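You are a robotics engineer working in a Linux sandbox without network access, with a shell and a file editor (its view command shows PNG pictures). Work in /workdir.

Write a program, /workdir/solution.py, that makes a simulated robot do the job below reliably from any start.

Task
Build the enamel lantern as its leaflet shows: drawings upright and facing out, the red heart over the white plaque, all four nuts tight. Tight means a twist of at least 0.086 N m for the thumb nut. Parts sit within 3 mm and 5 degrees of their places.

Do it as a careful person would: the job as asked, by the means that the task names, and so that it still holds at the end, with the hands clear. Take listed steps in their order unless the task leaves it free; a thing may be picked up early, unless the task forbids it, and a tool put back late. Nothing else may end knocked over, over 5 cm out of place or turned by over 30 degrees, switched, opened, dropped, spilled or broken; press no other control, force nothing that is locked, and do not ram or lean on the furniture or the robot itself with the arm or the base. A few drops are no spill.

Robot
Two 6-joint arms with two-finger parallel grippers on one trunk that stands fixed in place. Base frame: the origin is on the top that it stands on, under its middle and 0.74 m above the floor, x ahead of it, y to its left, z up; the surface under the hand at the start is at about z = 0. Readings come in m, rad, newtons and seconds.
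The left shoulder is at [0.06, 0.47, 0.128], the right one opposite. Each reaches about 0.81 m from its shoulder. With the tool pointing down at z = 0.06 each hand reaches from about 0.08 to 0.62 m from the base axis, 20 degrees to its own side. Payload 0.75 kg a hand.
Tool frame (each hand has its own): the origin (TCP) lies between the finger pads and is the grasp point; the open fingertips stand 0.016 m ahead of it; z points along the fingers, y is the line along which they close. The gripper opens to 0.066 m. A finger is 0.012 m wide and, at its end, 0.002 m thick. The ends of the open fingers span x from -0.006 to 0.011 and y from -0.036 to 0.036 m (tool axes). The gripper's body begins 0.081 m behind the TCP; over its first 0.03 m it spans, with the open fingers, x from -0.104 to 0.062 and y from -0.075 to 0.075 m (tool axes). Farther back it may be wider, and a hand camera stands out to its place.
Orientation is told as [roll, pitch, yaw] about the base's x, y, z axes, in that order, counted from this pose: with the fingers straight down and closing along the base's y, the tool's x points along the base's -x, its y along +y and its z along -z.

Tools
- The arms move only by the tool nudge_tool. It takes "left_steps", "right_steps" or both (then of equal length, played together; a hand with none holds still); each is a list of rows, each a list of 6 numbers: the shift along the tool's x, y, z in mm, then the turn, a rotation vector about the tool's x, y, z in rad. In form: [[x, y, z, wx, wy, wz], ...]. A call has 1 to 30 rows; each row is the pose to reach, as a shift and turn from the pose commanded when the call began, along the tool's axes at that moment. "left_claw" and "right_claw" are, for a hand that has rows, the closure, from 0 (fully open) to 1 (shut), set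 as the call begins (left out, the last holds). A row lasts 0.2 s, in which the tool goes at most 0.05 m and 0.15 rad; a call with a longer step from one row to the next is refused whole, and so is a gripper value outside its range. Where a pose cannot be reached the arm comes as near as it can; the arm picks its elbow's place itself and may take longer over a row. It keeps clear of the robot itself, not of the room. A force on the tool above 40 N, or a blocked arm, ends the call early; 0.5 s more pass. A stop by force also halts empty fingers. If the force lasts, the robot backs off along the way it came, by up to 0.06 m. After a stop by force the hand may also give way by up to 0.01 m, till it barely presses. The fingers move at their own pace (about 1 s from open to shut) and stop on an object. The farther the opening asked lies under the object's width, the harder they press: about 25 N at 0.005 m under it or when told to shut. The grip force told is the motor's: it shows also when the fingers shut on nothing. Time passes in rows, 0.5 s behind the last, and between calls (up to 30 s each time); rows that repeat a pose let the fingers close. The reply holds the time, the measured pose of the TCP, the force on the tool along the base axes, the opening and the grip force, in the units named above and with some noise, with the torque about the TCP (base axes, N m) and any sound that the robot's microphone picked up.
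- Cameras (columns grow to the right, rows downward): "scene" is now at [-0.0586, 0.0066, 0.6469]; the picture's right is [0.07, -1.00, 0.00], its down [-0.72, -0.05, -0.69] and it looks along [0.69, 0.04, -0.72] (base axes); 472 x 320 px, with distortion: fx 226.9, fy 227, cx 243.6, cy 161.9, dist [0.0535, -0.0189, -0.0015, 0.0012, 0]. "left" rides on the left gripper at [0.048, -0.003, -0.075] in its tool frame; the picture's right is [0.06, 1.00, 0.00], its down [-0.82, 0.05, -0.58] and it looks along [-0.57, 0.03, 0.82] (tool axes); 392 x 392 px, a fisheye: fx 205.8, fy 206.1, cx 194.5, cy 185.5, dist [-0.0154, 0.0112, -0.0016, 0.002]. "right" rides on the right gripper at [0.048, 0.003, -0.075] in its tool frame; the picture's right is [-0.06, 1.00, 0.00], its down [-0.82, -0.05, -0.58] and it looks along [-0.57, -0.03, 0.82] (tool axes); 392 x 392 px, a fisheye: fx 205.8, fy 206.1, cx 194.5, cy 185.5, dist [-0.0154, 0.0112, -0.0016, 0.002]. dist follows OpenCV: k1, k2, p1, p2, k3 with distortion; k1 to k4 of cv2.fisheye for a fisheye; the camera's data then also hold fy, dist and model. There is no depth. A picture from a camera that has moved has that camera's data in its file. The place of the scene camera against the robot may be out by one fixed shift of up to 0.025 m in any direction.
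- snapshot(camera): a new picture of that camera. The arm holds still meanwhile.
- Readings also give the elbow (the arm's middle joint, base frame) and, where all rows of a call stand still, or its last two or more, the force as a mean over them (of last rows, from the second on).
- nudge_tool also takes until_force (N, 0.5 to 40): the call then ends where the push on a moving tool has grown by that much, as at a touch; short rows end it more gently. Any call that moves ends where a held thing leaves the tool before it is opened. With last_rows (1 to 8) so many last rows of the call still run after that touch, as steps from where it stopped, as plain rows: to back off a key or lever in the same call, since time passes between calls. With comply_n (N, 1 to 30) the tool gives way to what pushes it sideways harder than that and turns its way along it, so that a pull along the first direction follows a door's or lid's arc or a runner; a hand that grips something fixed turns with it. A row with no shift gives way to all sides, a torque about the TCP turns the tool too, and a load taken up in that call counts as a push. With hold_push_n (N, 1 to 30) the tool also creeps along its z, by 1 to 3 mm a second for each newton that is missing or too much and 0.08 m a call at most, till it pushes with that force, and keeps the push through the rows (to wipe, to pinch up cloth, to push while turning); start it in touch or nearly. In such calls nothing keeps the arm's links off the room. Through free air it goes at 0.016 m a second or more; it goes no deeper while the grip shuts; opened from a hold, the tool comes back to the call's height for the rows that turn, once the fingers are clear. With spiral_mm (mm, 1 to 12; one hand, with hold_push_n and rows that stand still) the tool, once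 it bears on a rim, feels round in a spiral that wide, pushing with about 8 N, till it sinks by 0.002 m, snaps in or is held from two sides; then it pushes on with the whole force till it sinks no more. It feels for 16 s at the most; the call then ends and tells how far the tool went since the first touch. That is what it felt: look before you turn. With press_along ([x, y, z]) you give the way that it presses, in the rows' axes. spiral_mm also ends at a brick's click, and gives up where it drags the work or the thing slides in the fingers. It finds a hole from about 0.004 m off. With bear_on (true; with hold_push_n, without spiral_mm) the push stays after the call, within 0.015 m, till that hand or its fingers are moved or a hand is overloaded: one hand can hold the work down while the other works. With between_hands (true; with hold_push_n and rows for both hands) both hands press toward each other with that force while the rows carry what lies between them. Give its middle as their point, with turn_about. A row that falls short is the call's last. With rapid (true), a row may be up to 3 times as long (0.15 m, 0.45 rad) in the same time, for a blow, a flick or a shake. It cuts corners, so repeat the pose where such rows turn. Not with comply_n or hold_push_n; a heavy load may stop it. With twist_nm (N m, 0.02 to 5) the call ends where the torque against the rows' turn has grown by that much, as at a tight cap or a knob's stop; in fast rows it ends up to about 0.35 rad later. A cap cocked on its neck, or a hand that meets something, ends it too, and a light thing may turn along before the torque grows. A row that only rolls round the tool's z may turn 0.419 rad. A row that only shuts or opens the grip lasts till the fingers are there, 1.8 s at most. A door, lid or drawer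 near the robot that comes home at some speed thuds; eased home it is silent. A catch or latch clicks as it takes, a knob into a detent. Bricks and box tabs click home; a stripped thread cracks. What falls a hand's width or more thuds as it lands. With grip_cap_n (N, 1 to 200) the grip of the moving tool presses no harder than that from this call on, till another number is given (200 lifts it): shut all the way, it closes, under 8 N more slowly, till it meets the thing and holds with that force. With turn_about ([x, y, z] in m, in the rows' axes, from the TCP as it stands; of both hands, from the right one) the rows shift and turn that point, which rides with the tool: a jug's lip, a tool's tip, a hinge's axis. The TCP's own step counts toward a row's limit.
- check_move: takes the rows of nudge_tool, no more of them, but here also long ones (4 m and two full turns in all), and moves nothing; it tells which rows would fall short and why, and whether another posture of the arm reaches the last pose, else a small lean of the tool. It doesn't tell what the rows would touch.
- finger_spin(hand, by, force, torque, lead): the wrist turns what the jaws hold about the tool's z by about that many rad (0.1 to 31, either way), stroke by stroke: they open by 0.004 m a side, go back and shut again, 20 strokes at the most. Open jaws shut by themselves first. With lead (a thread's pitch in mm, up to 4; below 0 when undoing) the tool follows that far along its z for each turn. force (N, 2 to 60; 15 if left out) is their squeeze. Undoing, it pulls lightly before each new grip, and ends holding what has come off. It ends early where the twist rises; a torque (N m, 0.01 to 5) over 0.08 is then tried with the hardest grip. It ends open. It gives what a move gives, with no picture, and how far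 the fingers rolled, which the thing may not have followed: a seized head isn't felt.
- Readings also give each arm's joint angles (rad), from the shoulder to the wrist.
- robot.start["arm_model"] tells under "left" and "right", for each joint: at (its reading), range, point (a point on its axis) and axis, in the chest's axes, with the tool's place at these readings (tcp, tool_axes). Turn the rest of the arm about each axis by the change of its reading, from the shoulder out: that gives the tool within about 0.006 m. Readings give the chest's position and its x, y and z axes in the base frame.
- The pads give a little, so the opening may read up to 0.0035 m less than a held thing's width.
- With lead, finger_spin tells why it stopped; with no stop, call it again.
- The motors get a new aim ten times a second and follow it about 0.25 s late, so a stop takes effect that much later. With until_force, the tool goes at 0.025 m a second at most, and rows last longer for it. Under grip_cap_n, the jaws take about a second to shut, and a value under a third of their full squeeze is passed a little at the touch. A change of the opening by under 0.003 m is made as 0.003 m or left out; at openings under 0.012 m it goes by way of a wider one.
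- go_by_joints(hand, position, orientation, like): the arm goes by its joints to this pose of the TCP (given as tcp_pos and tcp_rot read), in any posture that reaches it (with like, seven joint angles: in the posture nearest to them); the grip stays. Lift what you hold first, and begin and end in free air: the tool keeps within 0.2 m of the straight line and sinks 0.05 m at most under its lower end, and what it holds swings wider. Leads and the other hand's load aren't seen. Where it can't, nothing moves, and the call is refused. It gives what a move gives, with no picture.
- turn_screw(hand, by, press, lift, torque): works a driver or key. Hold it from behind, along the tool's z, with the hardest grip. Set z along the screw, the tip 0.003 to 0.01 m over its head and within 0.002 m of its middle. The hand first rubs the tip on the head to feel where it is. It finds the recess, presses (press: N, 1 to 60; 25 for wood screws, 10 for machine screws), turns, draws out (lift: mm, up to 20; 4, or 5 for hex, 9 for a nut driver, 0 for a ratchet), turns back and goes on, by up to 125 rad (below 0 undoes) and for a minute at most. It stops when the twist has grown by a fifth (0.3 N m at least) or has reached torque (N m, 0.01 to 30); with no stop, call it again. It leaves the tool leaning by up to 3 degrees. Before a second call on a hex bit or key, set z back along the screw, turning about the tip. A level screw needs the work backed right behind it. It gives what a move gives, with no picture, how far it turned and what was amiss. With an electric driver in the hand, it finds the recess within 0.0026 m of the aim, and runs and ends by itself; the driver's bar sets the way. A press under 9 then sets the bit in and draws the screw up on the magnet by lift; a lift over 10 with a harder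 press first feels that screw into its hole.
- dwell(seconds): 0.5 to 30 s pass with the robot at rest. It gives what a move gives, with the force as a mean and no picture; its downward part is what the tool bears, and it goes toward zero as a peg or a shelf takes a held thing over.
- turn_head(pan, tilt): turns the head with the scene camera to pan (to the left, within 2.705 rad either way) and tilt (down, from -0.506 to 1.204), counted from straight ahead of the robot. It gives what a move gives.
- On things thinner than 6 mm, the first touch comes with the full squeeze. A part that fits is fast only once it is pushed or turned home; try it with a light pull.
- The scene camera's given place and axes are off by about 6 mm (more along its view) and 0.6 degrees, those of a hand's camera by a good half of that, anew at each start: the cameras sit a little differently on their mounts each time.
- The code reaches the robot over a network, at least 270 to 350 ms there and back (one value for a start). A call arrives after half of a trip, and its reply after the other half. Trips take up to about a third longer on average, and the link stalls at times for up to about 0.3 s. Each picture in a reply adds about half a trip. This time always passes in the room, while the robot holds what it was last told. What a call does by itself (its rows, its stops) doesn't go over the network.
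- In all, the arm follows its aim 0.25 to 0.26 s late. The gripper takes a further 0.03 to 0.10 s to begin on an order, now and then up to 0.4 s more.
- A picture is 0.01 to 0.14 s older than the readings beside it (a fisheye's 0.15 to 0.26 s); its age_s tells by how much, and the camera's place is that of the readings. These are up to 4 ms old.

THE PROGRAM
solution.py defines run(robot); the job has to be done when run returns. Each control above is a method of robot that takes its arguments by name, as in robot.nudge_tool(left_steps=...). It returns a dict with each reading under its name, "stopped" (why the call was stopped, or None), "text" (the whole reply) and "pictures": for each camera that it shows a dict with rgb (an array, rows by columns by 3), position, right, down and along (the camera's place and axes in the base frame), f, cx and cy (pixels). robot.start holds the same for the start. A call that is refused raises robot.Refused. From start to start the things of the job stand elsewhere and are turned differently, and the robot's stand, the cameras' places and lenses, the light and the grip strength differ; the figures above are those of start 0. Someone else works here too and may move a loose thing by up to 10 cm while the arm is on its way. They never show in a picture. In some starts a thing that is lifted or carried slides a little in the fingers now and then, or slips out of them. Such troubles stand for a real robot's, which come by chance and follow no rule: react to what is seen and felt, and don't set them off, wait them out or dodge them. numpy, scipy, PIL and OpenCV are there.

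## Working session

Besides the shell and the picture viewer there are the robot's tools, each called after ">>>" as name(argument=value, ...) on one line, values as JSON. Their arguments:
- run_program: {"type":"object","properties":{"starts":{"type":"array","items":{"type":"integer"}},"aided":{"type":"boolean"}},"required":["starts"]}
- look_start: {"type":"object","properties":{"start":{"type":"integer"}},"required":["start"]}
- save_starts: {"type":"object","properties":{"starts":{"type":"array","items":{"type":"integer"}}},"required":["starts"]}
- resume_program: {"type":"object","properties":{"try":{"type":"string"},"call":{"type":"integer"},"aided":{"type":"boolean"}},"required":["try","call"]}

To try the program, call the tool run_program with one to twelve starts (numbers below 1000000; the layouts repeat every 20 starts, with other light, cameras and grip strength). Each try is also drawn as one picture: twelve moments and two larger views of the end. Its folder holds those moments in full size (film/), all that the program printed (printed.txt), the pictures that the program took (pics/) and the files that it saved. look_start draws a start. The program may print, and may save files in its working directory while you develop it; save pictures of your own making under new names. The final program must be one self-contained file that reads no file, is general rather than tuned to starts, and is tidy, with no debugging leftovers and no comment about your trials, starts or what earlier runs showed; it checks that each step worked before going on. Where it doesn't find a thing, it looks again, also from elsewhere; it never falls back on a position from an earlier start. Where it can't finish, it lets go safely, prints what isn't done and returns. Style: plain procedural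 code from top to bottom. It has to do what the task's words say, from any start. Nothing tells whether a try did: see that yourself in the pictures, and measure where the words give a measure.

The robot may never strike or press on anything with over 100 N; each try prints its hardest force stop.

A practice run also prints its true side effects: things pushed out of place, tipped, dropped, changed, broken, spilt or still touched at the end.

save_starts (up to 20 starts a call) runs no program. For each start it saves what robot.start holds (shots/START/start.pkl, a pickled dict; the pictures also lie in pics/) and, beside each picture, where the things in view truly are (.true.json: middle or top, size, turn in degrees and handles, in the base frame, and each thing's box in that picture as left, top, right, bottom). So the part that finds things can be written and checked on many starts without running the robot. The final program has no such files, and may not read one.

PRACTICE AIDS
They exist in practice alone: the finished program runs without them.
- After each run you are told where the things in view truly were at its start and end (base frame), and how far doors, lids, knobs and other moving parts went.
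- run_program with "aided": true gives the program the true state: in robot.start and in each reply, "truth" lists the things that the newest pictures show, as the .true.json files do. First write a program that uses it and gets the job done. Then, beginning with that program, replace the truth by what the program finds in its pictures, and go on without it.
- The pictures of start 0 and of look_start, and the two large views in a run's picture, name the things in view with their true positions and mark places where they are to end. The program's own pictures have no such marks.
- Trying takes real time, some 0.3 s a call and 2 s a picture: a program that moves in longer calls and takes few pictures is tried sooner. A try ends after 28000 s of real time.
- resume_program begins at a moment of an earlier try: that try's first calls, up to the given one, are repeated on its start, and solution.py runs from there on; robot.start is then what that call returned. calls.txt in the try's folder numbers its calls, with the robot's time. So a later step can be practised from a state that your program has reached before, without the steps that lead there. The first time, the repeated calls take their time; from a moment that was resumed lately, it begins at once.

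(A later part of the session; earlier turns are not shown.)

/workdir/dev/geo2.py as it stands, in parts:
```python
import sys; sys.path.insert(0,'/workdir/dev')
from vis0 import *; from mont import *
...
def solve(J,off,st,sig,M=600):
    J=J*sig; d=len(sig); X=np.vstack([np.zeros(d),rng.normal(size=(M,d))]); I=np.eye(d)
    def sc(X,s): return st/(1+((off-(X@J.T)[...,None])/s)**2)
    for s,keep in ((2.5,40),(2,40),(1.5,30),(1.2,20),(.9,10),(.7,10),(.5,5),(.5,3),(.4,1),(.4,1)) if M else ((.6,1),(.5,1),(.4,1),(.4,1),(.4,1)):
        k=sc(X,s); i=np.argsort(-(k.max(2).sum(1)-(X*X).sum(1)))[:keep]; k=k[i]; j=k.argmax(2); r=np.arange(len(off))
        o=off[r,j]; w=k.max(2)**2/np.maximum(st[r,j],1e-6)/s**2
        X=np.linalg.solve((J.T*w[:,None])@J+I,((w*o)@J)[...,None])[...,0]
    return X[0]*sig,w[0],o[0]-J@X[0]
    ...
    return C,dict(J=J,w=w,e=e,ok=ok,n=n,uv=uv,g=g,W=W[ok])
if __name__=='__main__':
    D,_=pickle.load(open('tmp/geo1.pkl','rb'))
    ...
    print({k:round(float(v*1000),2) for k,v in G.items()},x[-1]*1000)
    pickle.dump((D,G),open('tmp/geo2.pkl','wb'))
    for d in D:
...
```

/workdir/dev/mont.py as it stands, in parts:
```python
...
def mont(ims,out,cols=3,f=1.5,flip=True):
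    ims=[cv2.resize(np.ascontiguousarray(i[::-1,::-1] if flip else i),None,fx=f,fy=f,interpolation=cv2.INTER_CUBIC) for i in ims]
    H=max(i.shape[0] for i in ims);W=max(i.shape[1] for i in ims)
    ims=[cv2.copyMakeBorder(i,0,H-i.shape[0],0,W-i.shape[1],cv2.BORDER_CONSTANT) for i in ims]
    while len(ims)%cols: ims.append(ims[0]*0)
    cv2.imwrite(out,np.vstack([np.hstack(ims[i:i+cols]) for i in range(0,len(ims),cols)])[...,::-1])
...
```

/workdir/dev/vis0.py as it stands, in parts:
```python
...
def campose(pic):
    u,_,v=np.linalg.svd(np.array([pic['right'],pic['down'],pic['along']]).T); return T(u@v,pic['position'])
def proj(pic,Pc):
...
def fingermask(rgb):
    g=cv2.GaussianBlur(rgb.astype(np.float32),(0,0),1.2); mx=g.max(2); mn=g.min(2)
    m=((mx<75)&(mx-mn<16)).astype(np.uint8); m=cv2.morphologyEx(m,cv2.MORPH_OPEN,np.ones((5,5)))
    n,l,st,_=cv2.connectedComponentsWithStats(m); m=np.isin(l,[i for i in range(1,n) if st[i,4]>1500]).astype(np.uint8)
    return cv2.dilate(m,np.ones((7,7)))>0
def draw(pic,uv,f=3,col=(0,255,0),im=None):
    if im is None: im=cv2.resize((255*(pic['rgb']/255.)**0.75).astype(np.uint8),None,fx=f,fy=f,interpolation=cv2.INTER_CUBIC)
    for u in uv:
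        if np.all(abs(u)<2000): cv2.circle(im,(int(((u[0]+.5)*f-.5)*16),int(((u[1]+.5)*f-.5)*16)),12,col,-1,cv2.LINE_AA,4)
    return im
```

View /workdir/tmp/a.png

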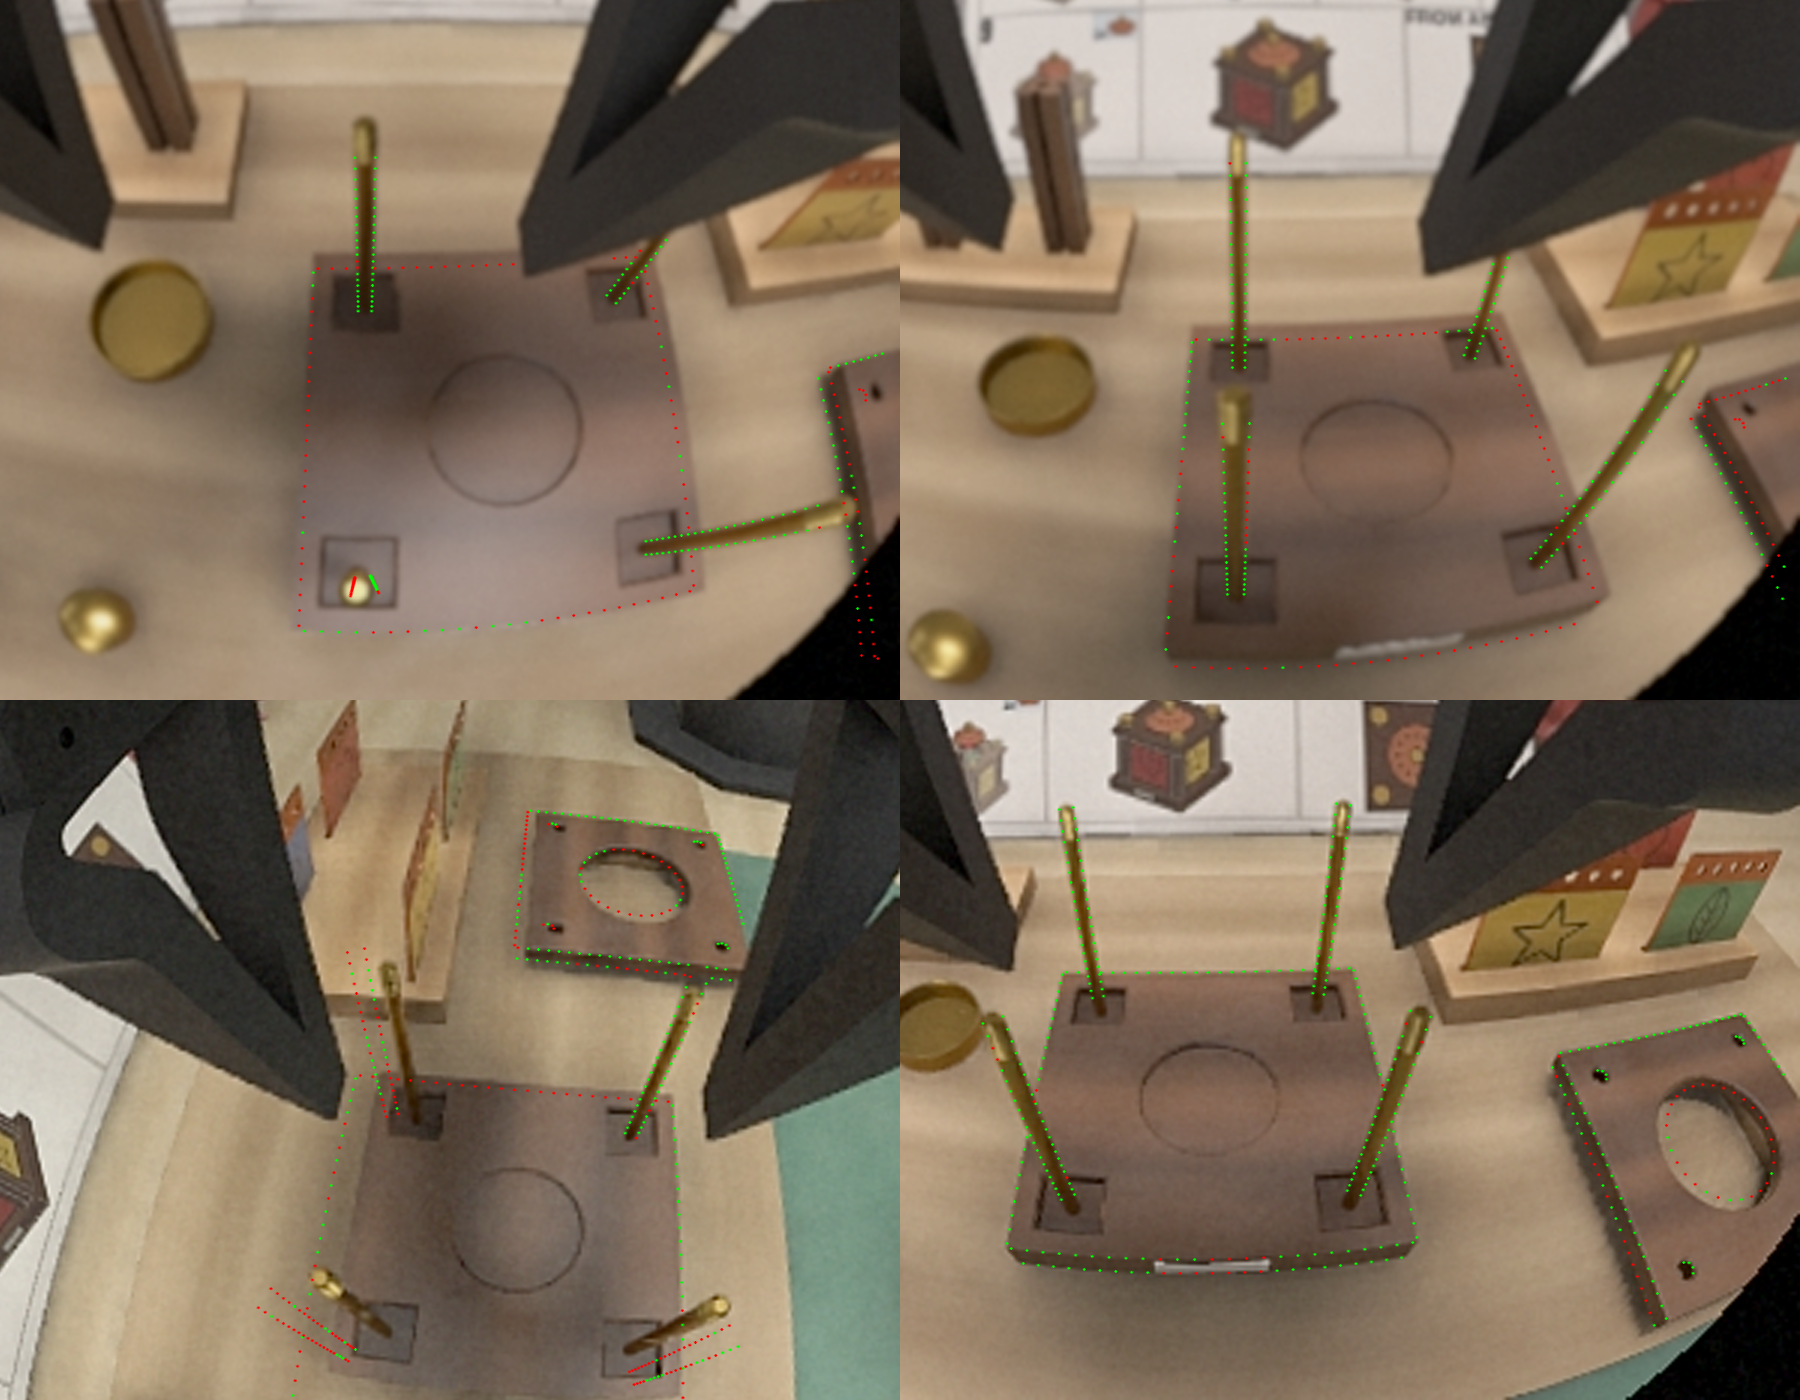

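```bash
cd /workdir; cat > dev/core.py <<'EOF'
import numpy as np
import cv2
from scipy.spatial.transform import Rotation

RANDOM = np.random.default_rng(0)
MM = 0.001


def rot(w):
    return cv2.Rodrigues(np.asarray(w, float))[0]


def rotvec(R):
    return Rotation.from_matrix(R).as_rotvec()


def pose(p=(0, 0, 0), R=None):
    M = np.eye(4)
    M[:3, 3] = p
    if R is not None:
        M[:3, :3] = R
    return M


def upright(x, y, z, yaw=0.0):
    return pose((x, y, z), rot((0, 0, yaw)))


def inverse(M):
    return pose(-M[:3, :3].T @ M[:3, 3], M[:3, :3].T)


def carry(M, points):
    return np.asarray(points) @ M[:3, :3].T + M[:3, 3]


def shifted(M, twist):
    return pose(M[:3, 3] + twist[:3], rot(twist[3:]) @ M[:3, :3])


def difference(A, B):
    return np.r_[A[:3, 3] - B[:3, 3], rotvec(A[:3, :3] @ B[:3, :3].T)]


def unit(v):
    return v / (np.linalg.norm(v, axis=-1, keepdims=True) + 1e-12)


def picture_pose(pic):
    u, _, v = np.linalg.svd(np.array([pic["right"], pic["down"], pic["along"]]).T)
    return pose(pic["position"], u @ v)


def project(pic, P):
    x, y, z = P[..., 0], P[..., 1], P[..., 2]
    k = pic["dist"]
    if pic["model"] == "fisheye":
        r = np.hypot(x, y) + 1e-12
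        t = np.arctan2(r, z)
        q = np.minimum(t, 1.5) ** 2
        s = t * (1 + q * (k[0] + q * (k[1] + q * (k[2] + q * k[3])))) / r
        a, b = x * s, y * s
    else:
        x, y = x / np.maximum(z, 1e-3), y / np.maximum(z, 1e-3)
        q = np.minimum(x * x + y * y, 2.5)
        s = 1 + q * (k[0] + q * (k[1] + q * k[4]))
        a = x * s + 2 * k[2] * x * y + k[3] * (q + 2 * x * x)
        b = y * s + k[2] * (q + 2 * y * y) + 2 * k[3] * x * y
    return np.stack([pic["f"] * a + pic["cx"], pic["fy"] * b + pic["cy"]], -1)


def rays(pic, uv):
    a = (np.asarray(uv, float).reshape(-1, 2) - [pic["cx"], pic["cy"]]) / [pic["f"], pic["fy"]]
    k = pic["dist"]
    if pic["model"] != "fisheye":
        a = cv2.undistortPoints(a[:, None], np.eye(3), np.array(k))[:, 0]
        return unit(np.c_[a, np.ones(len(a))])
    d = np.linalg.norm(a, axis=1)
    t = d
    for _ in range(4):
        q = t * t
        t = d / (1 + q * (k[0] + q * (k[1] + q * (k[2] + q * k[3]))))
    return np.c_[unit(a) * np.sin(t)[:, None], np.cos(t)]


def line(a, b, step):
    a, b = np.array(a, float), np.array(b, float)
    length = np.linalg.norm(b - a)
    n = max(1, int(length / step + 0.37))
    return np.c_[a + np.outer((np.arange(n) + 0.5) / n, b - a), np.tile((b - a) / length, (n, 1))]


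def ring(x, y, z, r, step):
    a = np.linspace(0, 2 * np.pi, max(8, int(2 * np.pi * r / step)), endpoint=False)
    return np.c_[x + r * np.cos(a), y + r * np.sin(a), z + 0 * a, -np.sin(a), np.cos(a), 0 * a]


def block(x, y, half_x, half_y, z0, z1, colour, cuts=(), step=3.0):
    lo, hi = np.array([x - half_x, y - half_y, z0], float), np.array([x + half_x, y + half_y, z1], float)
    corners = [np.where([i & 1, i & 2, i & 4], hi, lo) for i in range(8)]
    edges = [line(corners[i], corners[i | b], step) for i in range(8) for b in (1, 2, 4) if not i & b]
    return dict(normals=np.r_[np.eye(3), -np.eye(3)], limits=np.r_[hi, -lo] * MM, round=None, colour=colour,
                cuts=cuts, edges=np.vstack(edges) * [MM, MM, MM, 1, 1, 1], corners=np.array(corners) * MM)


def drum(x, y, r, z0, z1, colour, cuts=(), step=3.0, bulge=0.0, waist=0.0):
    top = np.sqrt(max(r * r - bulge * (z1 - waist) ** 2, 0.0))
    foot = np.sqrt(max(r * r - bulge * (z0 - waist) ** 2, 0.0))
    rings = [ring(x, y, z, s, step) for z, s in ((z0, foot), (z1, top)) if s > 0.5]
    return dict(normals=np.array([[0, 0, 1.0], [0, 0, -1]]), limits=np.array([z1, -z0]) * MM, colour=colour, cuts=cuts,
                round=(np.array([x, y, waist]) * MM, r * MM, np.array([1, 1, bulge])), step=step,
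                edges=np.vstack(rings) * [MM, MM, MM, 1, 1, 1], corners=block(x, y, foot, foot, z0, z1, colour, step=99)["corners"])


def span(solid, o, D, grow=0.0):
    slope = D @ solid["normals"].T
    slope[np.abs(slope) < 1e-9] = 1e-9
    t = (solid["limits"] + grow - solid["normals"] @ o) / slope
    enter, leave = np.where(slope < 0, t, -9.0), np.where(slope > 0, t, 9.0)
    t0, t1 = enter.max(1), leave.min(1)
    n0, n1 = solid["normals"][enter.argmax(1)], solid["normals"][leave.argmin(1)]
    if solid["round"]:
        centre, r, w = solid["round"]
        q = o - centre
        a, b = (D * D) @ w + 1e-12, D @ (q * w)
        disc = b * b - a * (q * q @ w - r * r)
        root = np.sqrt(np.maximum(disc, 0))
        s0, s1 = np.where(disc > 0, (-b - root) / a, 9.0), np.where(disc > 0, (-b + root) / a, -9.0)
        n0 = np.where((s0 > t0)[:, None], unit((q + s0[:, None] * D) * w), n0)
        n1 = np.where((s1 < t1)[:, None], unit((q + s1[:, None] * D) * w), n1)
        t0, t1 = np.maximum(t0, s0), np.minimum(t1, s1)
    return t0, t1, n0, n1


def cast(parts, eye, D):
    """Depth, part number and expected colour along rays from the eye; the table is part -1."""
    depth = np.where(D[:, 2] < -0.01, -eye[2] / np.minimum(D[:, 2], -0.01), 5.0)
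    owner = np.full(len(D), -1)
    colour = np.tile(TABLE, (len(D), 1))
    for number, part in enumerate(parts):
        back = inverse(part["pose"])
        o, local = carry(back, eye), D @ back[:3, :3].T
        for solid in part["solids"]:
            middle = solid["corners"].mean(0) - o
            radius2 = ((solid["corners"] - o - middle) ** 2).sum(1).max()
            i = np.flatnonzero(middle @ middle - (local @ middle) ** 2 < radius2)
            if not len(i):
                continue
            t, end, normal, _ = span(solid, o, local[i])
            keep = (t < end) & (t > 0) & (t < depth[i])
            i, t, end, normal = i[keep], t[keep], end[keep], normal[keep]
            if not len(i):
                continue
            paint = np.tile(solid["colour"], (len(i), 1))
            for cut in solid["cuts"]:
                a, b, _, wall = span(cut, o, local[i], 2e-5)
                inside = (a <= t) & (t < b)
                t = np.where(inside, b, t)
                normal[inside], paint[inside] = -wall[inside], cut["colour"]
            keep = (t < end) & (t < depth[i])
            i = i[keep]
            up = np.clip(normal[keep] @ part["pose"][2, :3], 0, 1)
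            depth[i], owner[i], colour[i] = t[keep], number, paint[keep] * (0.6 + 0.4 * up[:, None])
    return depth, owner, colour


def outline(part, eye):
    """Points and directions of the part's edges as seen from the eye, in the part's frame."""
    o = carry(inverse(part["pose"]), eye)
    edges = []
    for solid in part["solids"]:
        edges += [solid["edges"]] + [cut["edges"] for cut in solid["cuts"]]
        if solid["round"]:
            centre, r, w = solid["round"]
            z1, z0 = solid["limits"] * [1, -1]
            if w[2] == 0:
                v = (o - centre)[:2]
                for side in (1, -1):
                    a = np.arctan2(v[1], v[0]) + side * np.arccos(min(r / np.linalg.norm(v), 1))
                    xy = centre[:2] + r * np.array([np.cos(a), np.sin(a)])
                    edges.append(line([*xy, z0], [*xy, z1], solid["step"] * MM))
            else:
                v = (o - centre) * np.sqrt(w)
                d = np.linalg.norm(v)
                limb = ring(0, 0, r * r / d, r * np.sqrt(max(1 - (r / d) ** 2, 1e-6)), solid["step"] * MM)
                R = rot(unit(np.cross([0, 0, 1], v)) * np.arccos(v[2] / d))
                limb = np.c_[limb[:, :3] @ R.T / np.sqrt(w) + centre, unit(limb[:, 3:] @ R.T / np.sqrt(w))]
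                edges.append(limb[(limb[:, 2] > z0) & (limb[:, 2] < z1)])
    return np.vstack(edges)


def expected_edges(pic, camera, parts, wanted, masked=None):
    """The visible edge points of the wanted parts, with the step in colour that each should show."""
    eye, R = camera[:3, 3], camera[:3, :3]
    lists = [outline(parts[k], eye) for k in wanted]
    number = np.concatenate([np.full(len(e), k) for k, e in zip(wanted, lists)])
    P = np.vstack([carry(parts[k]["pose"], e[:, :3]) for k, e in zip(wanted, lists)])
    along = np.vstack([e[:, 3:] @ parts[k]["pose"][:3, :3].T for k, e in zip(wanted, lists)])
    local = (P - eye) @ R
    uv = project(pic, local)
    slope = np.stack([(project(pic, local + 1e-6 * R[k]) - uv) / 1e-6 for k in range(3)], 2)
    tangent = np.einsum("nij,nj->ni", slope, along)
    stretch = np.linalg.norm(tangent, axis=1) * np.linalg.norm(local, axis=1) / pic["f"]
    normal = unit(tangent)[:, ::-1] * [-1, 1]
    size = np.array(pic["rgb"].shape[1::-1])
    ok = (uv > 4).all(1) & (uv < size - 5).all(1) & (stretch > 0.12) & (unit(local)[:, 2] > 0.53)
    if masked is not None:
        i = np.clip(uv.round().astype(int), 0, size - 1)
        ok &= ~masked[i[:, 1], i[:, 0]]
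    i = np.flatnonzero(ok)
    n = len(i)
    sides = rays(pic, np.r_[uv[i] - 0.9 * normal[i], uv[i] + 0.9 * normal[i]]) @ R.T
    depth, owner, colour = cast(parts, eye, sides)
    distance = np.tile(np.linalg.norm(local[i], axis=1), 2)
    own = (owner == np.tile(number[i], 2)) & (np.abs(depth - distance) < 0.03 * distance)
    hidden = depth < 0.97 * distance
    step = np.log(colour[n:] + 20) - np.log(colour[:n] + 20)
    ok = (own[:n] | own[n:]) & ~hidden[:n] & ~hidden[n:] & (np.linalg.norm(step, axis=1) > 0.2)
    i = i[ok]
    return dict(index=i, number=number[i], point=P[i], uv=uv[i], normal=normal[i], step=unit(step[ok]),
                slope=np.einsum("ni,nij->nj", normal[i], slope[i]), weight=np.minimum(stretch[i] * 1.5, 1))


def edge_peaks(image, edges, reach):
    """For each expected edge point the three best steps across it: offsets in pixels and strengths up to 1."""
    s = np.arange(-reach - 1, reach + 1.01, 0.5)
    normal = edges["normal"]
    grid = edges["uv"][:, None] + s[:, None] * normal[:, None]
    profile = 0
    for k in (-1, 0, 1):
        q = (grid + k * normal[:, None, ::-1] * [1, -1]).astype(np.float32)
        profile = profile + cv2.remap(image, q[..., 0], q[..., 1], cv2.INTER_CUBIC, borderMode=cv2.BORDER_REPLICATE) / 3
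    rise = np.einsum("nkc,nc->nk", profile[:, 2:] - profile[:, :-2], edges["step"])
    a, b, c = rise[:, :-2], rise[:, 1:-1], rise[:, 2:]
    offset = s[2:-2] + 0.25 * (a - c) / np.minimum(a - 2 * b + c, -1e-6)
    strength = np.where((b >= a) & (b > c) & (b > 0), b / (profile[:, 2:-2].mean(2) + 25), 0)
    best = np.argsort(-strength, 1)[:, :3]
    offset, strength = np.take_along_axis(offset, best, 1), np.take_along_axis(strength, best, 1)
    return np.where(strength > 0, offset, 99), strength ** 2 / (strength ** 2 + 0.06 ** 2) * edges["weight"][:, None]


def best_match(J, offset, strength, start, tries):
    """The unknowns (standard normal beforehand) that lay most edge points on a step; also weights and misses."""
    count, size = J.shape
    X = np.vstack([start, start + RANDOM.normal(size=(tries, size)) * RANDOM.uniform(0.3, 1.3, (tries, 1))])
    wide = ((3, 40), (2.5, 40), (2, 30), (1.5, 20), (1.5, 20), (1.1, 12), (0.8, 8)) if tries else ()
    rows = np.arange(count)
    offset, strength, J = offset.astype(np.float32), strength.astype(np.float32), J.astype(np.float32)
    for width, keep in wide + ((0.8, 5), (0.6, 3), (0.5, 1), (0.5, 1), (0.5, 1)):
        fit = strength / (1 + ((offset - (X.astype(np.float32) @ J.T)[..., None]) / width) ** 2)
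        top = np.maximum(np.maximum(fit[..., 0], fit[..., 1]), fit[..., 2])
        i = np.argsort((X * X).sum(1) - top.sum(1))[:keep]
        pick = fit[i].argmax(2)
        target = offset[rows, pick]
        weight = top[i] ** 2 / np.maximum(strength[rows, pick], 1e-6) / width ** 2 / 4
        X = np.linalg.solve((J.T * weight[:, None]).astype(float) @ J + np.eye(size), ((weight * target) @ J)[..., None])[..., 0]
    return X[0], weight[0], target[0] - J @ X[0], top[i[0]]


TABLE = np.array([185.0, 155, 115])
PINE = np.array([205.0, 160, 115])
BOARD = np.array([165.0, 130, 92])
WALNUT = np.array([105.0, 72, 58])
SHADE = np.array([45.0, 28, 20])
BRASS = np.array([165.0, 120, 15])
COPPER = np.array([185.0, 80, 35])
WAX = np.array([240.0, 238, 235])
BLACK = np.array([35.0, 35, 35])
EOF
cat > dev/geo3.py <<'EOF'
import sys; sys.path.insert(0,'/workdir/dev')
from core import *; from mont import *; from vis0 import fingermask, draw
np.set_printoptions(precision=2,suppress=True,linewidth=200)
G=dict(hw=58,bz=6,top=22,rs=41,rr=2.05,rtop=108,ps=9.6,pd=3,cr=22,cd=1.5,fw=55,fz=23,fb=15,fh=41,fr=26,fhr=2.8,fx=-50,fy=-185,
 bx0=-115,bx1=160,by0=-320,by1=345,prx=25,pry=120,prz=20,px=110,py=205,pw=9,pz=95,pg=1.5,pgd=3,qx=86,qy=-190,qhx=50,qhy=100,qz=22)
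def build(G):
    g=type('g',(),G); Q=[(a,b) for a in(1,-1) for b in(1,-1)]
    base=[block(0,0,g.hw,g.hw,g.bz,g.top,WALNUT,[block(a*g.rs,b*g.rs,g.ps,g.ps,g.top-g.pd,g.top,WALNUT*.9) for a,b in Q]+[drum(0,0,g.cr,g.top-g.cd,g.top,WALNUT*.9)])]+[drum(a*g.rs,b*g.rs,g.rr,g.top-g.pd,g.rtop,BRASS,step=4) for a,b in Q]
    frame=[block(0,0,g.fw,g.fw,g.fb,g.fz,WALNUT,[drum(0,0,g.fr,g.fb,g.fz,WALNUT*.8)]+[drum(a*g.fh,b*g.fh,g.fhr,g.fb,g.fz,SHADE) for a,b in Q])]
    m=g.pw-g.pgd/2
    post=[block(0,0,g.pw,g.pw,g.prz,g.pz,WALNUT,[drum(0,0,2.65,g.prz,g.pz,SHADE*.5)]+[block(s*m,0,g.pgd/2,g.pg,g.prz,g.pz,SHADE,step=6) for s in(1,-1)]+[block(0,s*m,g.pg,g.pgd/2,g.prz,g.pz,SHADE,step=6) for s in(1,-1)])]
    P=[dict(pose=pose(),solids=base),dict(pose=pose((g.fx*MM,g.fy*MM,0)),solids=frame),
       dict(pose=pose(),solids=[block((g.bx0+g.bx1)/2,(g.by0+g.by1)/2,(g.bx1-g.bx0)/2,(g.by1-g.by0)/2,0,6,BOARD,step=10)]),
       dict(pose=pose((g.px*MM,g.py*MM,0)),solids=[block(0,0,g.prx,g.pry,6,g.prz,PINE,step=5)]),
       dict(pose=pose((g.qx*MM,g.qy*MM,0)),solids=[block(0,0,g.qhx,g.qhy,6,g.qz,PINE,step=5)])]
    P+=[dict(pose=pose((g.px*MM,(g.py-90+60*i)*MM,0)),solids=post) for i in range(4)]
    return P
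def fit(pic,C,P,wanted,plan,sig=(.002,.002,.004,.02,.02,.01)):
    img=cv2.GaussianBlur(pic['rgb'].astype(np.float32),(0,0),0.6); mask=fingermask(pic['rgb']); sig=np.array(sig); o=np.array([0,0,.05])
    for L,M in plan:
        e=expected_edges(pic,C,P,wanted,mask); off,st=edge_peaks(img,e,L); g=e['slope']; J=-np.c_[g,np.cross(e['point']-o,g)]
        x,w,r,top=best_match(J*sig,off,st,np.zeros(6),M); x=x*sig
        C=pose(o+x[:3])@pose(R=rot(x[3:]))@pose(-o)@C
    e.update(J=J,w=w,r=r,top=top); return C,e
def show(pic,e,f=3):
    im=draw(pic,e['uv'][abs(e['r'])<.6],f); return draw(pic,e['uv'][abs(e['r'])>=.6],f,(255,0,0),im)
def allpts(P,wanted,eye): return np.vstack([carry(P[k]['pose'],outline(P[k],eye)[:,:3]) for k in wanted])
if __name__=='__main__':
    D,_=pickle.load(open('tmp/geo2.pkl','rb')); P=build(G)
    for d in D:
        d['C'],d['f']=fit(d['pic'],d['C'],P,[0,1],((10,400),(8,400),(5,200),(3,0),(2,0)),(.003,.003,.008,.03,.03,.01))
    print([round(float(np.mean(abs(d['f']['r'])<.6)),2) for d in D])
    pickle.dump((D,G),open('tmp/geo3.pkl','wb'))
    ims=[]
    for i in (0,8,39,25):
        d=D[i]; e=expected_edges(d['pic'],d['C'],P,range(len(P))); ims.append(draw(d['pic'],e['uv'],3)[:800])
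    mont(ims,'tmp/a.png',cols=2,f=.8)
EOF
time python3 dev/geo3.py
```

```text
[0.68, 0.7, 0.37, 0.83, 0.7, 0.73, 0.71, 0.69, 0.67, 0.74, 0.57, 0.71, 0.68, 0.68, 0.65, 0.67, 0.7, 0.75, 0.72, 0.72, 0.66, 0.75, 0.76, 0.7, 0.71, 0.69, 0.75, 0.7, 0.72, 0.72, 0.74, 0.73, 0.69, 0.7, 0.74, 0.69, 0.74, 0.73, 0.79, 0.72, 0.76, 0.68, 0.66, 0.68, 0.67, 0.67, 0.68, 0.7, 0.68, 0.66, 0.67, 0.73, 0.72, 0.68, 0.66, 0.71, 0.74, 0.67, 0.69, 0.69, 0.73, 0.62, 0.68, 0.7, 0.69, 0.72, 0.69, 0.7, 0.72, 0.67, 0.7, 0.73, 0.69, 0.7, 0.72, 0.67, 0.65, 0.71, 0.65, 0.65, 0.68, 0.67, 0.69, 0.67, 0.65, 0.71, 0.68, 0.62, 0.67, 0.73, 0.73, 0.66, 0.66, 0.63, 0.68, 0.68, 0.64, 0.63, 0.64, 0.65, 0.64, 0.65]
real	0m8.235s
user	0m15.219s
sys	0m0.411s
```

View /workdir/tmp/a.png

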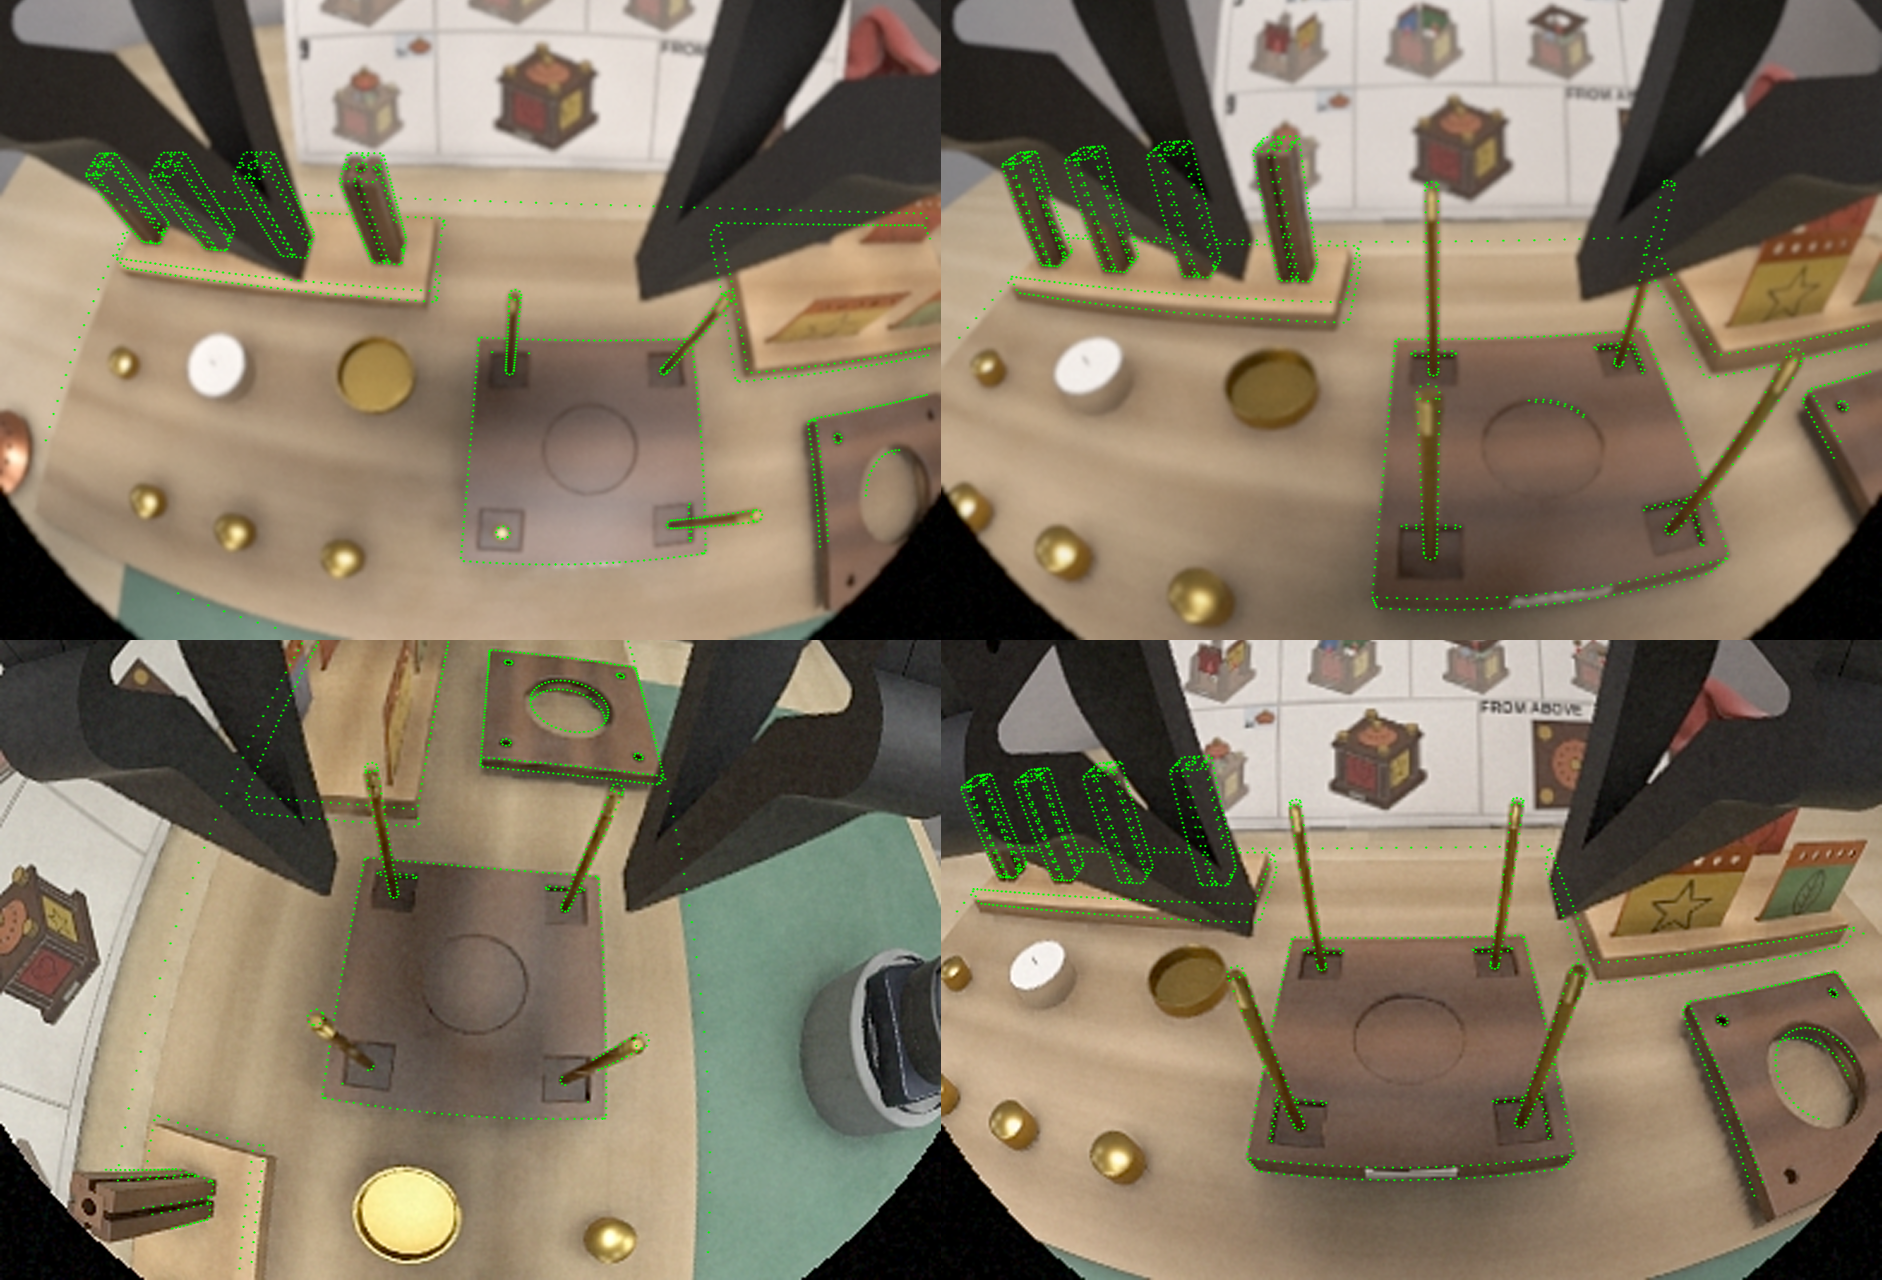

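```bash
cd /workdir; cat > dev/geo4.py <<'EOF'
import sys; sys.path.insert(0,'/workdir/dev')
from geo3 import *
import geo3
def calibrate(D,G,names,build,Ls,prior=None):
  for L in Ls:
    P=build(G); Pd=[build({**G,k:G[k]+1e-3}) for k in names]; H=0;b=0; W=range(len(P))
    for d in D:
        d['C'],e=fit(d['pic'],d['C'],P,W,((2,0),)); d['f']=e
        if np.mean(abs(e['r'])<0.6)<0.4: continue
        e=expected_edges(d['pic'],d['C'],P,W,fingermask(d['pic']['rgb'])); img=cv2.GaussianBlur(d['pic']['rgb'].astype(np.float32),(0,0),0.6)
        off,st=edge_peaks(img,e,L); k=st/(1+(off/(L/4))**2); j=k.argmax(1); r=np.arange(len(j)); o=off[r,j]; w=k[r,j]**2/np.maximum(st[r,j],1e-6)
        eye=d['C'][:3,3]; p0=allpts(P,W,eye)
        A=[]
        for Q in Pd:
            p1=allpts(Q,W,eye); A.append((((p1-p0)[e['index']]/1e-3)*e['slope']).sum(1) if len(p1)==len(p0) else 0*o)
        A=np.stack(A,1); g=e['slope']; J=np.c_[g,np.cross(e['point'],g)]; ww=w[:,None]
        A=A-J@np.linalg.solve(J.T@(J*ww)+1e-3*np.eye(6),J.T@(A*ww)); H=H+A.T@(A*ww); b=b+A.T@(w*o)
    x=np.linalg.solve(H+1*np.eye(len(H)),b)*1.5
    for k,v in zip(names,x): G[k]+=v
  print({k:round(float(v),2) for k,v in G.items()}); print([round(float(np.mean(abs(d['f']['r'])<.6)),2) for d in D])
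if __name__=='__main__':
    D,G=pickle.load(open('tmp/geo3.pkl','rb')); D=[d for d in D if d['tag']=='base']
    for d in D: d['C']=pose((0,0,.002))@d['C']
    G.update(top=24,rtop=108.5,bz=10,bx0=-110,bx1=150,by1=335,pry=115,qhy=95,qhx=45)
    names=[k for k in G if k not in('hw','pz','px','py')]
    calibrate(D,G,names,build,(8,8,6,6,4,4,4,3,3,3,3,2,2,2,2,2,2))
    pickle.dump((D,G),open('tmp/geo4.pkl','wb'))
    mont([show(D[i]['pic'],D[i]['f'])[:800] for i in (0,8,29,20)],'tmp/a.png',cols=2,f=.8)
EOF
time python3 dev/geo4.py
```

```text
{'hw': 58.0, 'bz': 9.98, 'top': 23.97, 'rs': 40.92, 'rr': 2.03, 'rtop': 107.73, 'ps': 9.89, 'pd': 6.57, 'cr': 23.39, 'cd': 7.86, 'fw': 54.95, 'fz': 22.4, 'fb': 15.73, 'fh': 40.92, 'fr': 29.96, 'fhr': 3.03, 'fx': -49.95, 'fy': -184.89, 'bx0': -112.87, 'bx1': 149.49, 'by0': -339.14, 'by1': 339.43, 'prx': 30.34, 'pry': 115.04, 'prz': 20.16, 'px': 110.0, 'py': 205.0, 'pw': 8.65, 'pz': 95.0, 'pg': 1.76, 'pgd': -0.1, 'qx': 86.86, 'qy': -190.62, 'qhx': 48.64, 'qhy': 95.35, 'qz': 23.11}
[0.73, 0.8, 0.26, 0.7, 0.77, 0.77, 0.7, 0.8, 0.77, 0.75, 0.74, 0.79, 0.83, 0.84, 0.78, 0.78, 0.84, 0.76, 0.79, 0.84, 0.82, 0.84, 0.83, 0.84, 0.77, 0.81, 0.81, 0.74, 0.81, 0.8, 0.81, 0.8, 0.81, 0.78, 0.79, 0.82, 0.76, 0.82, 0.78, 0.78, 0.79, 0.73, 0.76, 0.83, 0.77, 0.77, 0.8, 0.83, 0.77, 0.8, 0.75, 0.7, 0.78, 0.82, 0.74, 0.81, 0.82, 0.78, 0.79, 0.78, 0.75, 0.81, 0.73, 0.79, 0.78, 0.71, 0.75, 0.81, 0.75, 0.76, 0.79, 0.79]
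real	1m23.825s
user	2m12.943s
sys	0m1.865s
```

View /workdir/tmp/a.png

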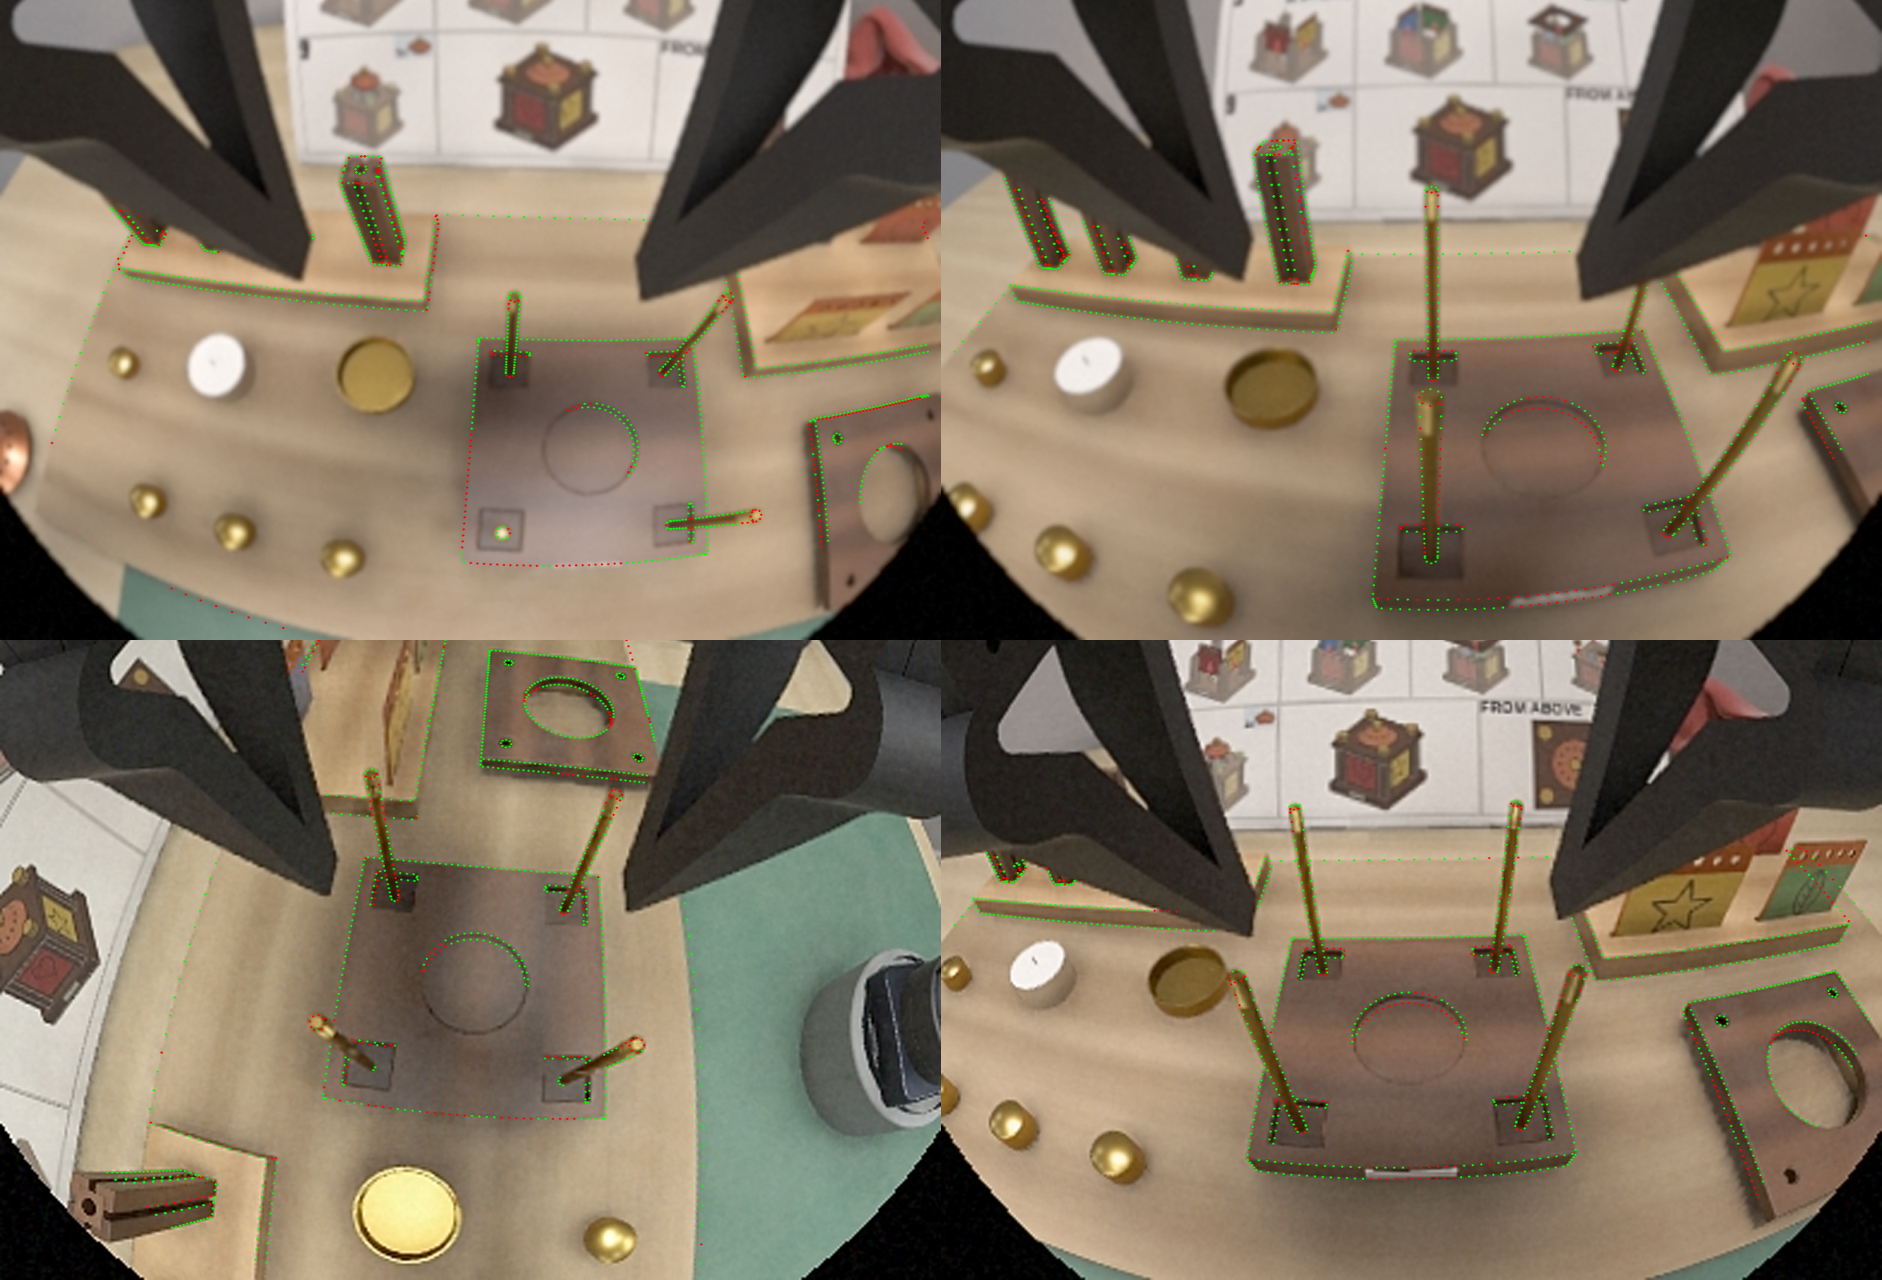

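```bash
cd /workdir; cat > dev/arm1.py <<'EOF'
import sys; sys.path.insert(0,'/workdir/dev')
from geo3 import *; from kin import Arm,rpy,IDX
D,G=pickle.load(open('tmp/geo4.pkl','rb'))
def sk(v): return np.array([[0,-v[2],v[1]],[v[2],0,-v[0]],[-v[1],v[0],0]])
for s in (1,4,9):
  st=pickle.load(open(f'shots/{s}/start.pkl','rb'))
  for h in ('left','right'):
    a=Arm(st,h); rows={k:[] for k in('j','m','w','t')}; Y=[]
    for d in D:
        if d['s']!=s or d['h']!=h or np.mean(abs(d['f']['r'])<.6)<.6: continue
        C=d['B']@d['C']; C0=d['B']@d['C0']; q=np.array(d['r'][h+'_joint angles'])[IDX]; p,R,J,_=a.fk(q); c=C0[:3,3]
        X=np.eye(6); X[:3,3:]=-sk(c-p)
        rows['j'].append(X@J); M=np.zeros((6,6)); M[:3,:3]=R; M[3:,3:]=R; rows['m'].append(M); rows['t'].append(X); rows['w'].append(np.eye(6)[:,:3]); Y.append(difference(C,C0))
    Y=np.array(Y); sc=np.array([1,1,1,.15,.15,.15])*1000
    for ks,pr in (('jm',[.05]*6+[.004]*3+[.006]*3),('jmw',[.05]*6+[.004]*3+[.006]*3+[.01]*3),('tm',[.01]*3+[.05]*3+[.004]*3+[.006]*3)):
        A=np.concatenate([np.array(rows[k]) for k in ks],2)*sc[None,:,None]*np.array(pr); A2=A.reshape(-1,A.shape[2])/0.3; y=(Y*sc).ravel()/0.3
        x=np.linalg.solve(A2.T@A2+np.eye(A2.shape[1]),A2.T@y); r=(y-A2@x).reshape(-1,6)*0.3
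        print(s,h,ks,'res mm',r.std(0)[:3],'deg',np.degrees(r.std(0)[3:]/150),'x',(x*pr*1000).round(1))
EOF
python3 dev/arm1.py
```

```text
1 left jm res mm [0.53 0.48 0.94] deg [0.21 0.13 0.07] x [ 21.4  23.3 -26.  -68.3   5.5   6.2  -2.3  -0.1   3.3  -3.8  -5.8   0.3]
1 left jmw res mm [0.42 0.42 0.97] deg [0.21 0.14 0.07] x [ 23.   20.1 -20.9 -68.3   4.    7.8  -2.2  -0.1   4.5  -3.7  -6.    0.3   1.1  -0.2   1.1]
1 left tm res mm [0.81 0.54 1.72] deg [0.24 0.19 0.69] x [  3.2  -2.7  -2.1  36.8 -56.5 -20.3  -2.3  -0.7   5.1  -2.   -4.8 -11.3]
1 right jm res mm [0.13 0.25 0.37] deg [0.07 0.06 0.11] x [ -2.   -4.6   3.5   6.3  -0.8 -36.4   2.3  -2.   -4.5  -0.9  -0.2  -0.5]
1 right jmw res mm [0.14 0.26 0.35] deg [0.08 0.05 0.11] x [ -3.2  -2.1   3.4   6.3  -3.3 -37.6   2.3  -2.   -4.3  -1.   -0.1  -0.4  -0.8  -0.2   1.5]
1 right tm res mm [0.2  0.26 0.31] deg [0.08 0.1  0.11] x [ -0.5  -0.4   1.3   4.9   4.5   3.2   2.4  -3.5  -4.5  -0.7  -0.4 -31.6]
4 left jm res mm [0.31 0.23 0.53] deg [0.07 0.13 0.09] x [-26.2  -7.3   5.7  55.3  18.6 -26.2   7.9   0.   -4.7  -9.5   4.7   0.1]
4 left jmw res mm [0.18 0.23 0.54] deg [0.02 0.06 0.08] x [-15.9  -4.    1.6  55.3  19.6 -16.4   7.9  -0.1  -5.2 -10.1   4.4  -0.1   5.1   2.3  -0. ]
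4 left tm res mm [0.56 0.44 1.18] deg [0.16 0.12 0.47] x [  1.9   5.6   2.4  -1.2  57.   18.3   8.1   1.3  -3.7 -12.2   3.5  21.9]
4 right jm res mm [0.46 0.52 0.34] deg [0.09 0.06 0.08] x [ -8.2  11.3 -18.   -6.7  30.7 -42.3  -3.8  -2.9   0.2  -3.9   0.2   0.4]
4 right jmw res mm [0.23 0.14 0.25] deg [0.05 0.03 0.06] x [ -0.   -2.2   5.3  -6.5  21.2 -33.4  -3.7  -2.9   1.7  -3.8   0.   -0.1   4.9   2.3   2.2]
4 right tm res mm [0.46 0.33 0.72] deg [0.06 0.14 0.18] x [  4.2  -3.    2.3 -24.1   2.6   2.   -3.6  -4.5   2.4  -3.1  -0.1 -31.2]
9 left jm res mm [0.51 0.8  0.5 ] deg [0.07 0.13 0.12] x [ 14.7 -16.1   8.5  25.  -58.4  26.4  -2.1   0.5   1.7   0.5  -1.5  -1.3]
9 left jmw res mm [0.38 0.27 0.49] deg [0.06 0.06 0.09] x [ -5.   -5.  -14.1  24.2 -47.7   7.6  -2.2   0.6  -0.3   0.9  -1.2  -0.3  -9.9   0.9  -3.5]
9 left tm res mm [0.72 0.74 1.54] deg [0.15 0.38 0.3 ] x [ -9.3 -11.4   1.9 -68.2   9.2  -4.1  -2.2  -0.5  -1.1   2.1  -1.9 -17.1]
9 right jm res mm [0.28 0.21 0.32] deg [0.08 0.04 0.07] x [ -3.3  -8.2   2.6   7.7   2.7 -20.6   0.4   2.7   5.8  -0.7   1.1  -0.8]
9 right jmw res mm [0.28 0.2  0.31] deg [0.07 0.03 0.07] x [ -1.   -5.3   0.4   7.7   2.  -18.3   0.4   2.7   5.8  -0.6   1.   -0.8   1.   -0.9   0.8]
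9 right tm res mm [0.27 0.17 0.2 ] deg [0.03 0.05 0.05] x [ -0.2  -1.2   3.5   4.8   7.6   1.6   0.5   2.    6.1  -0.2   0.6 -16. ]
```

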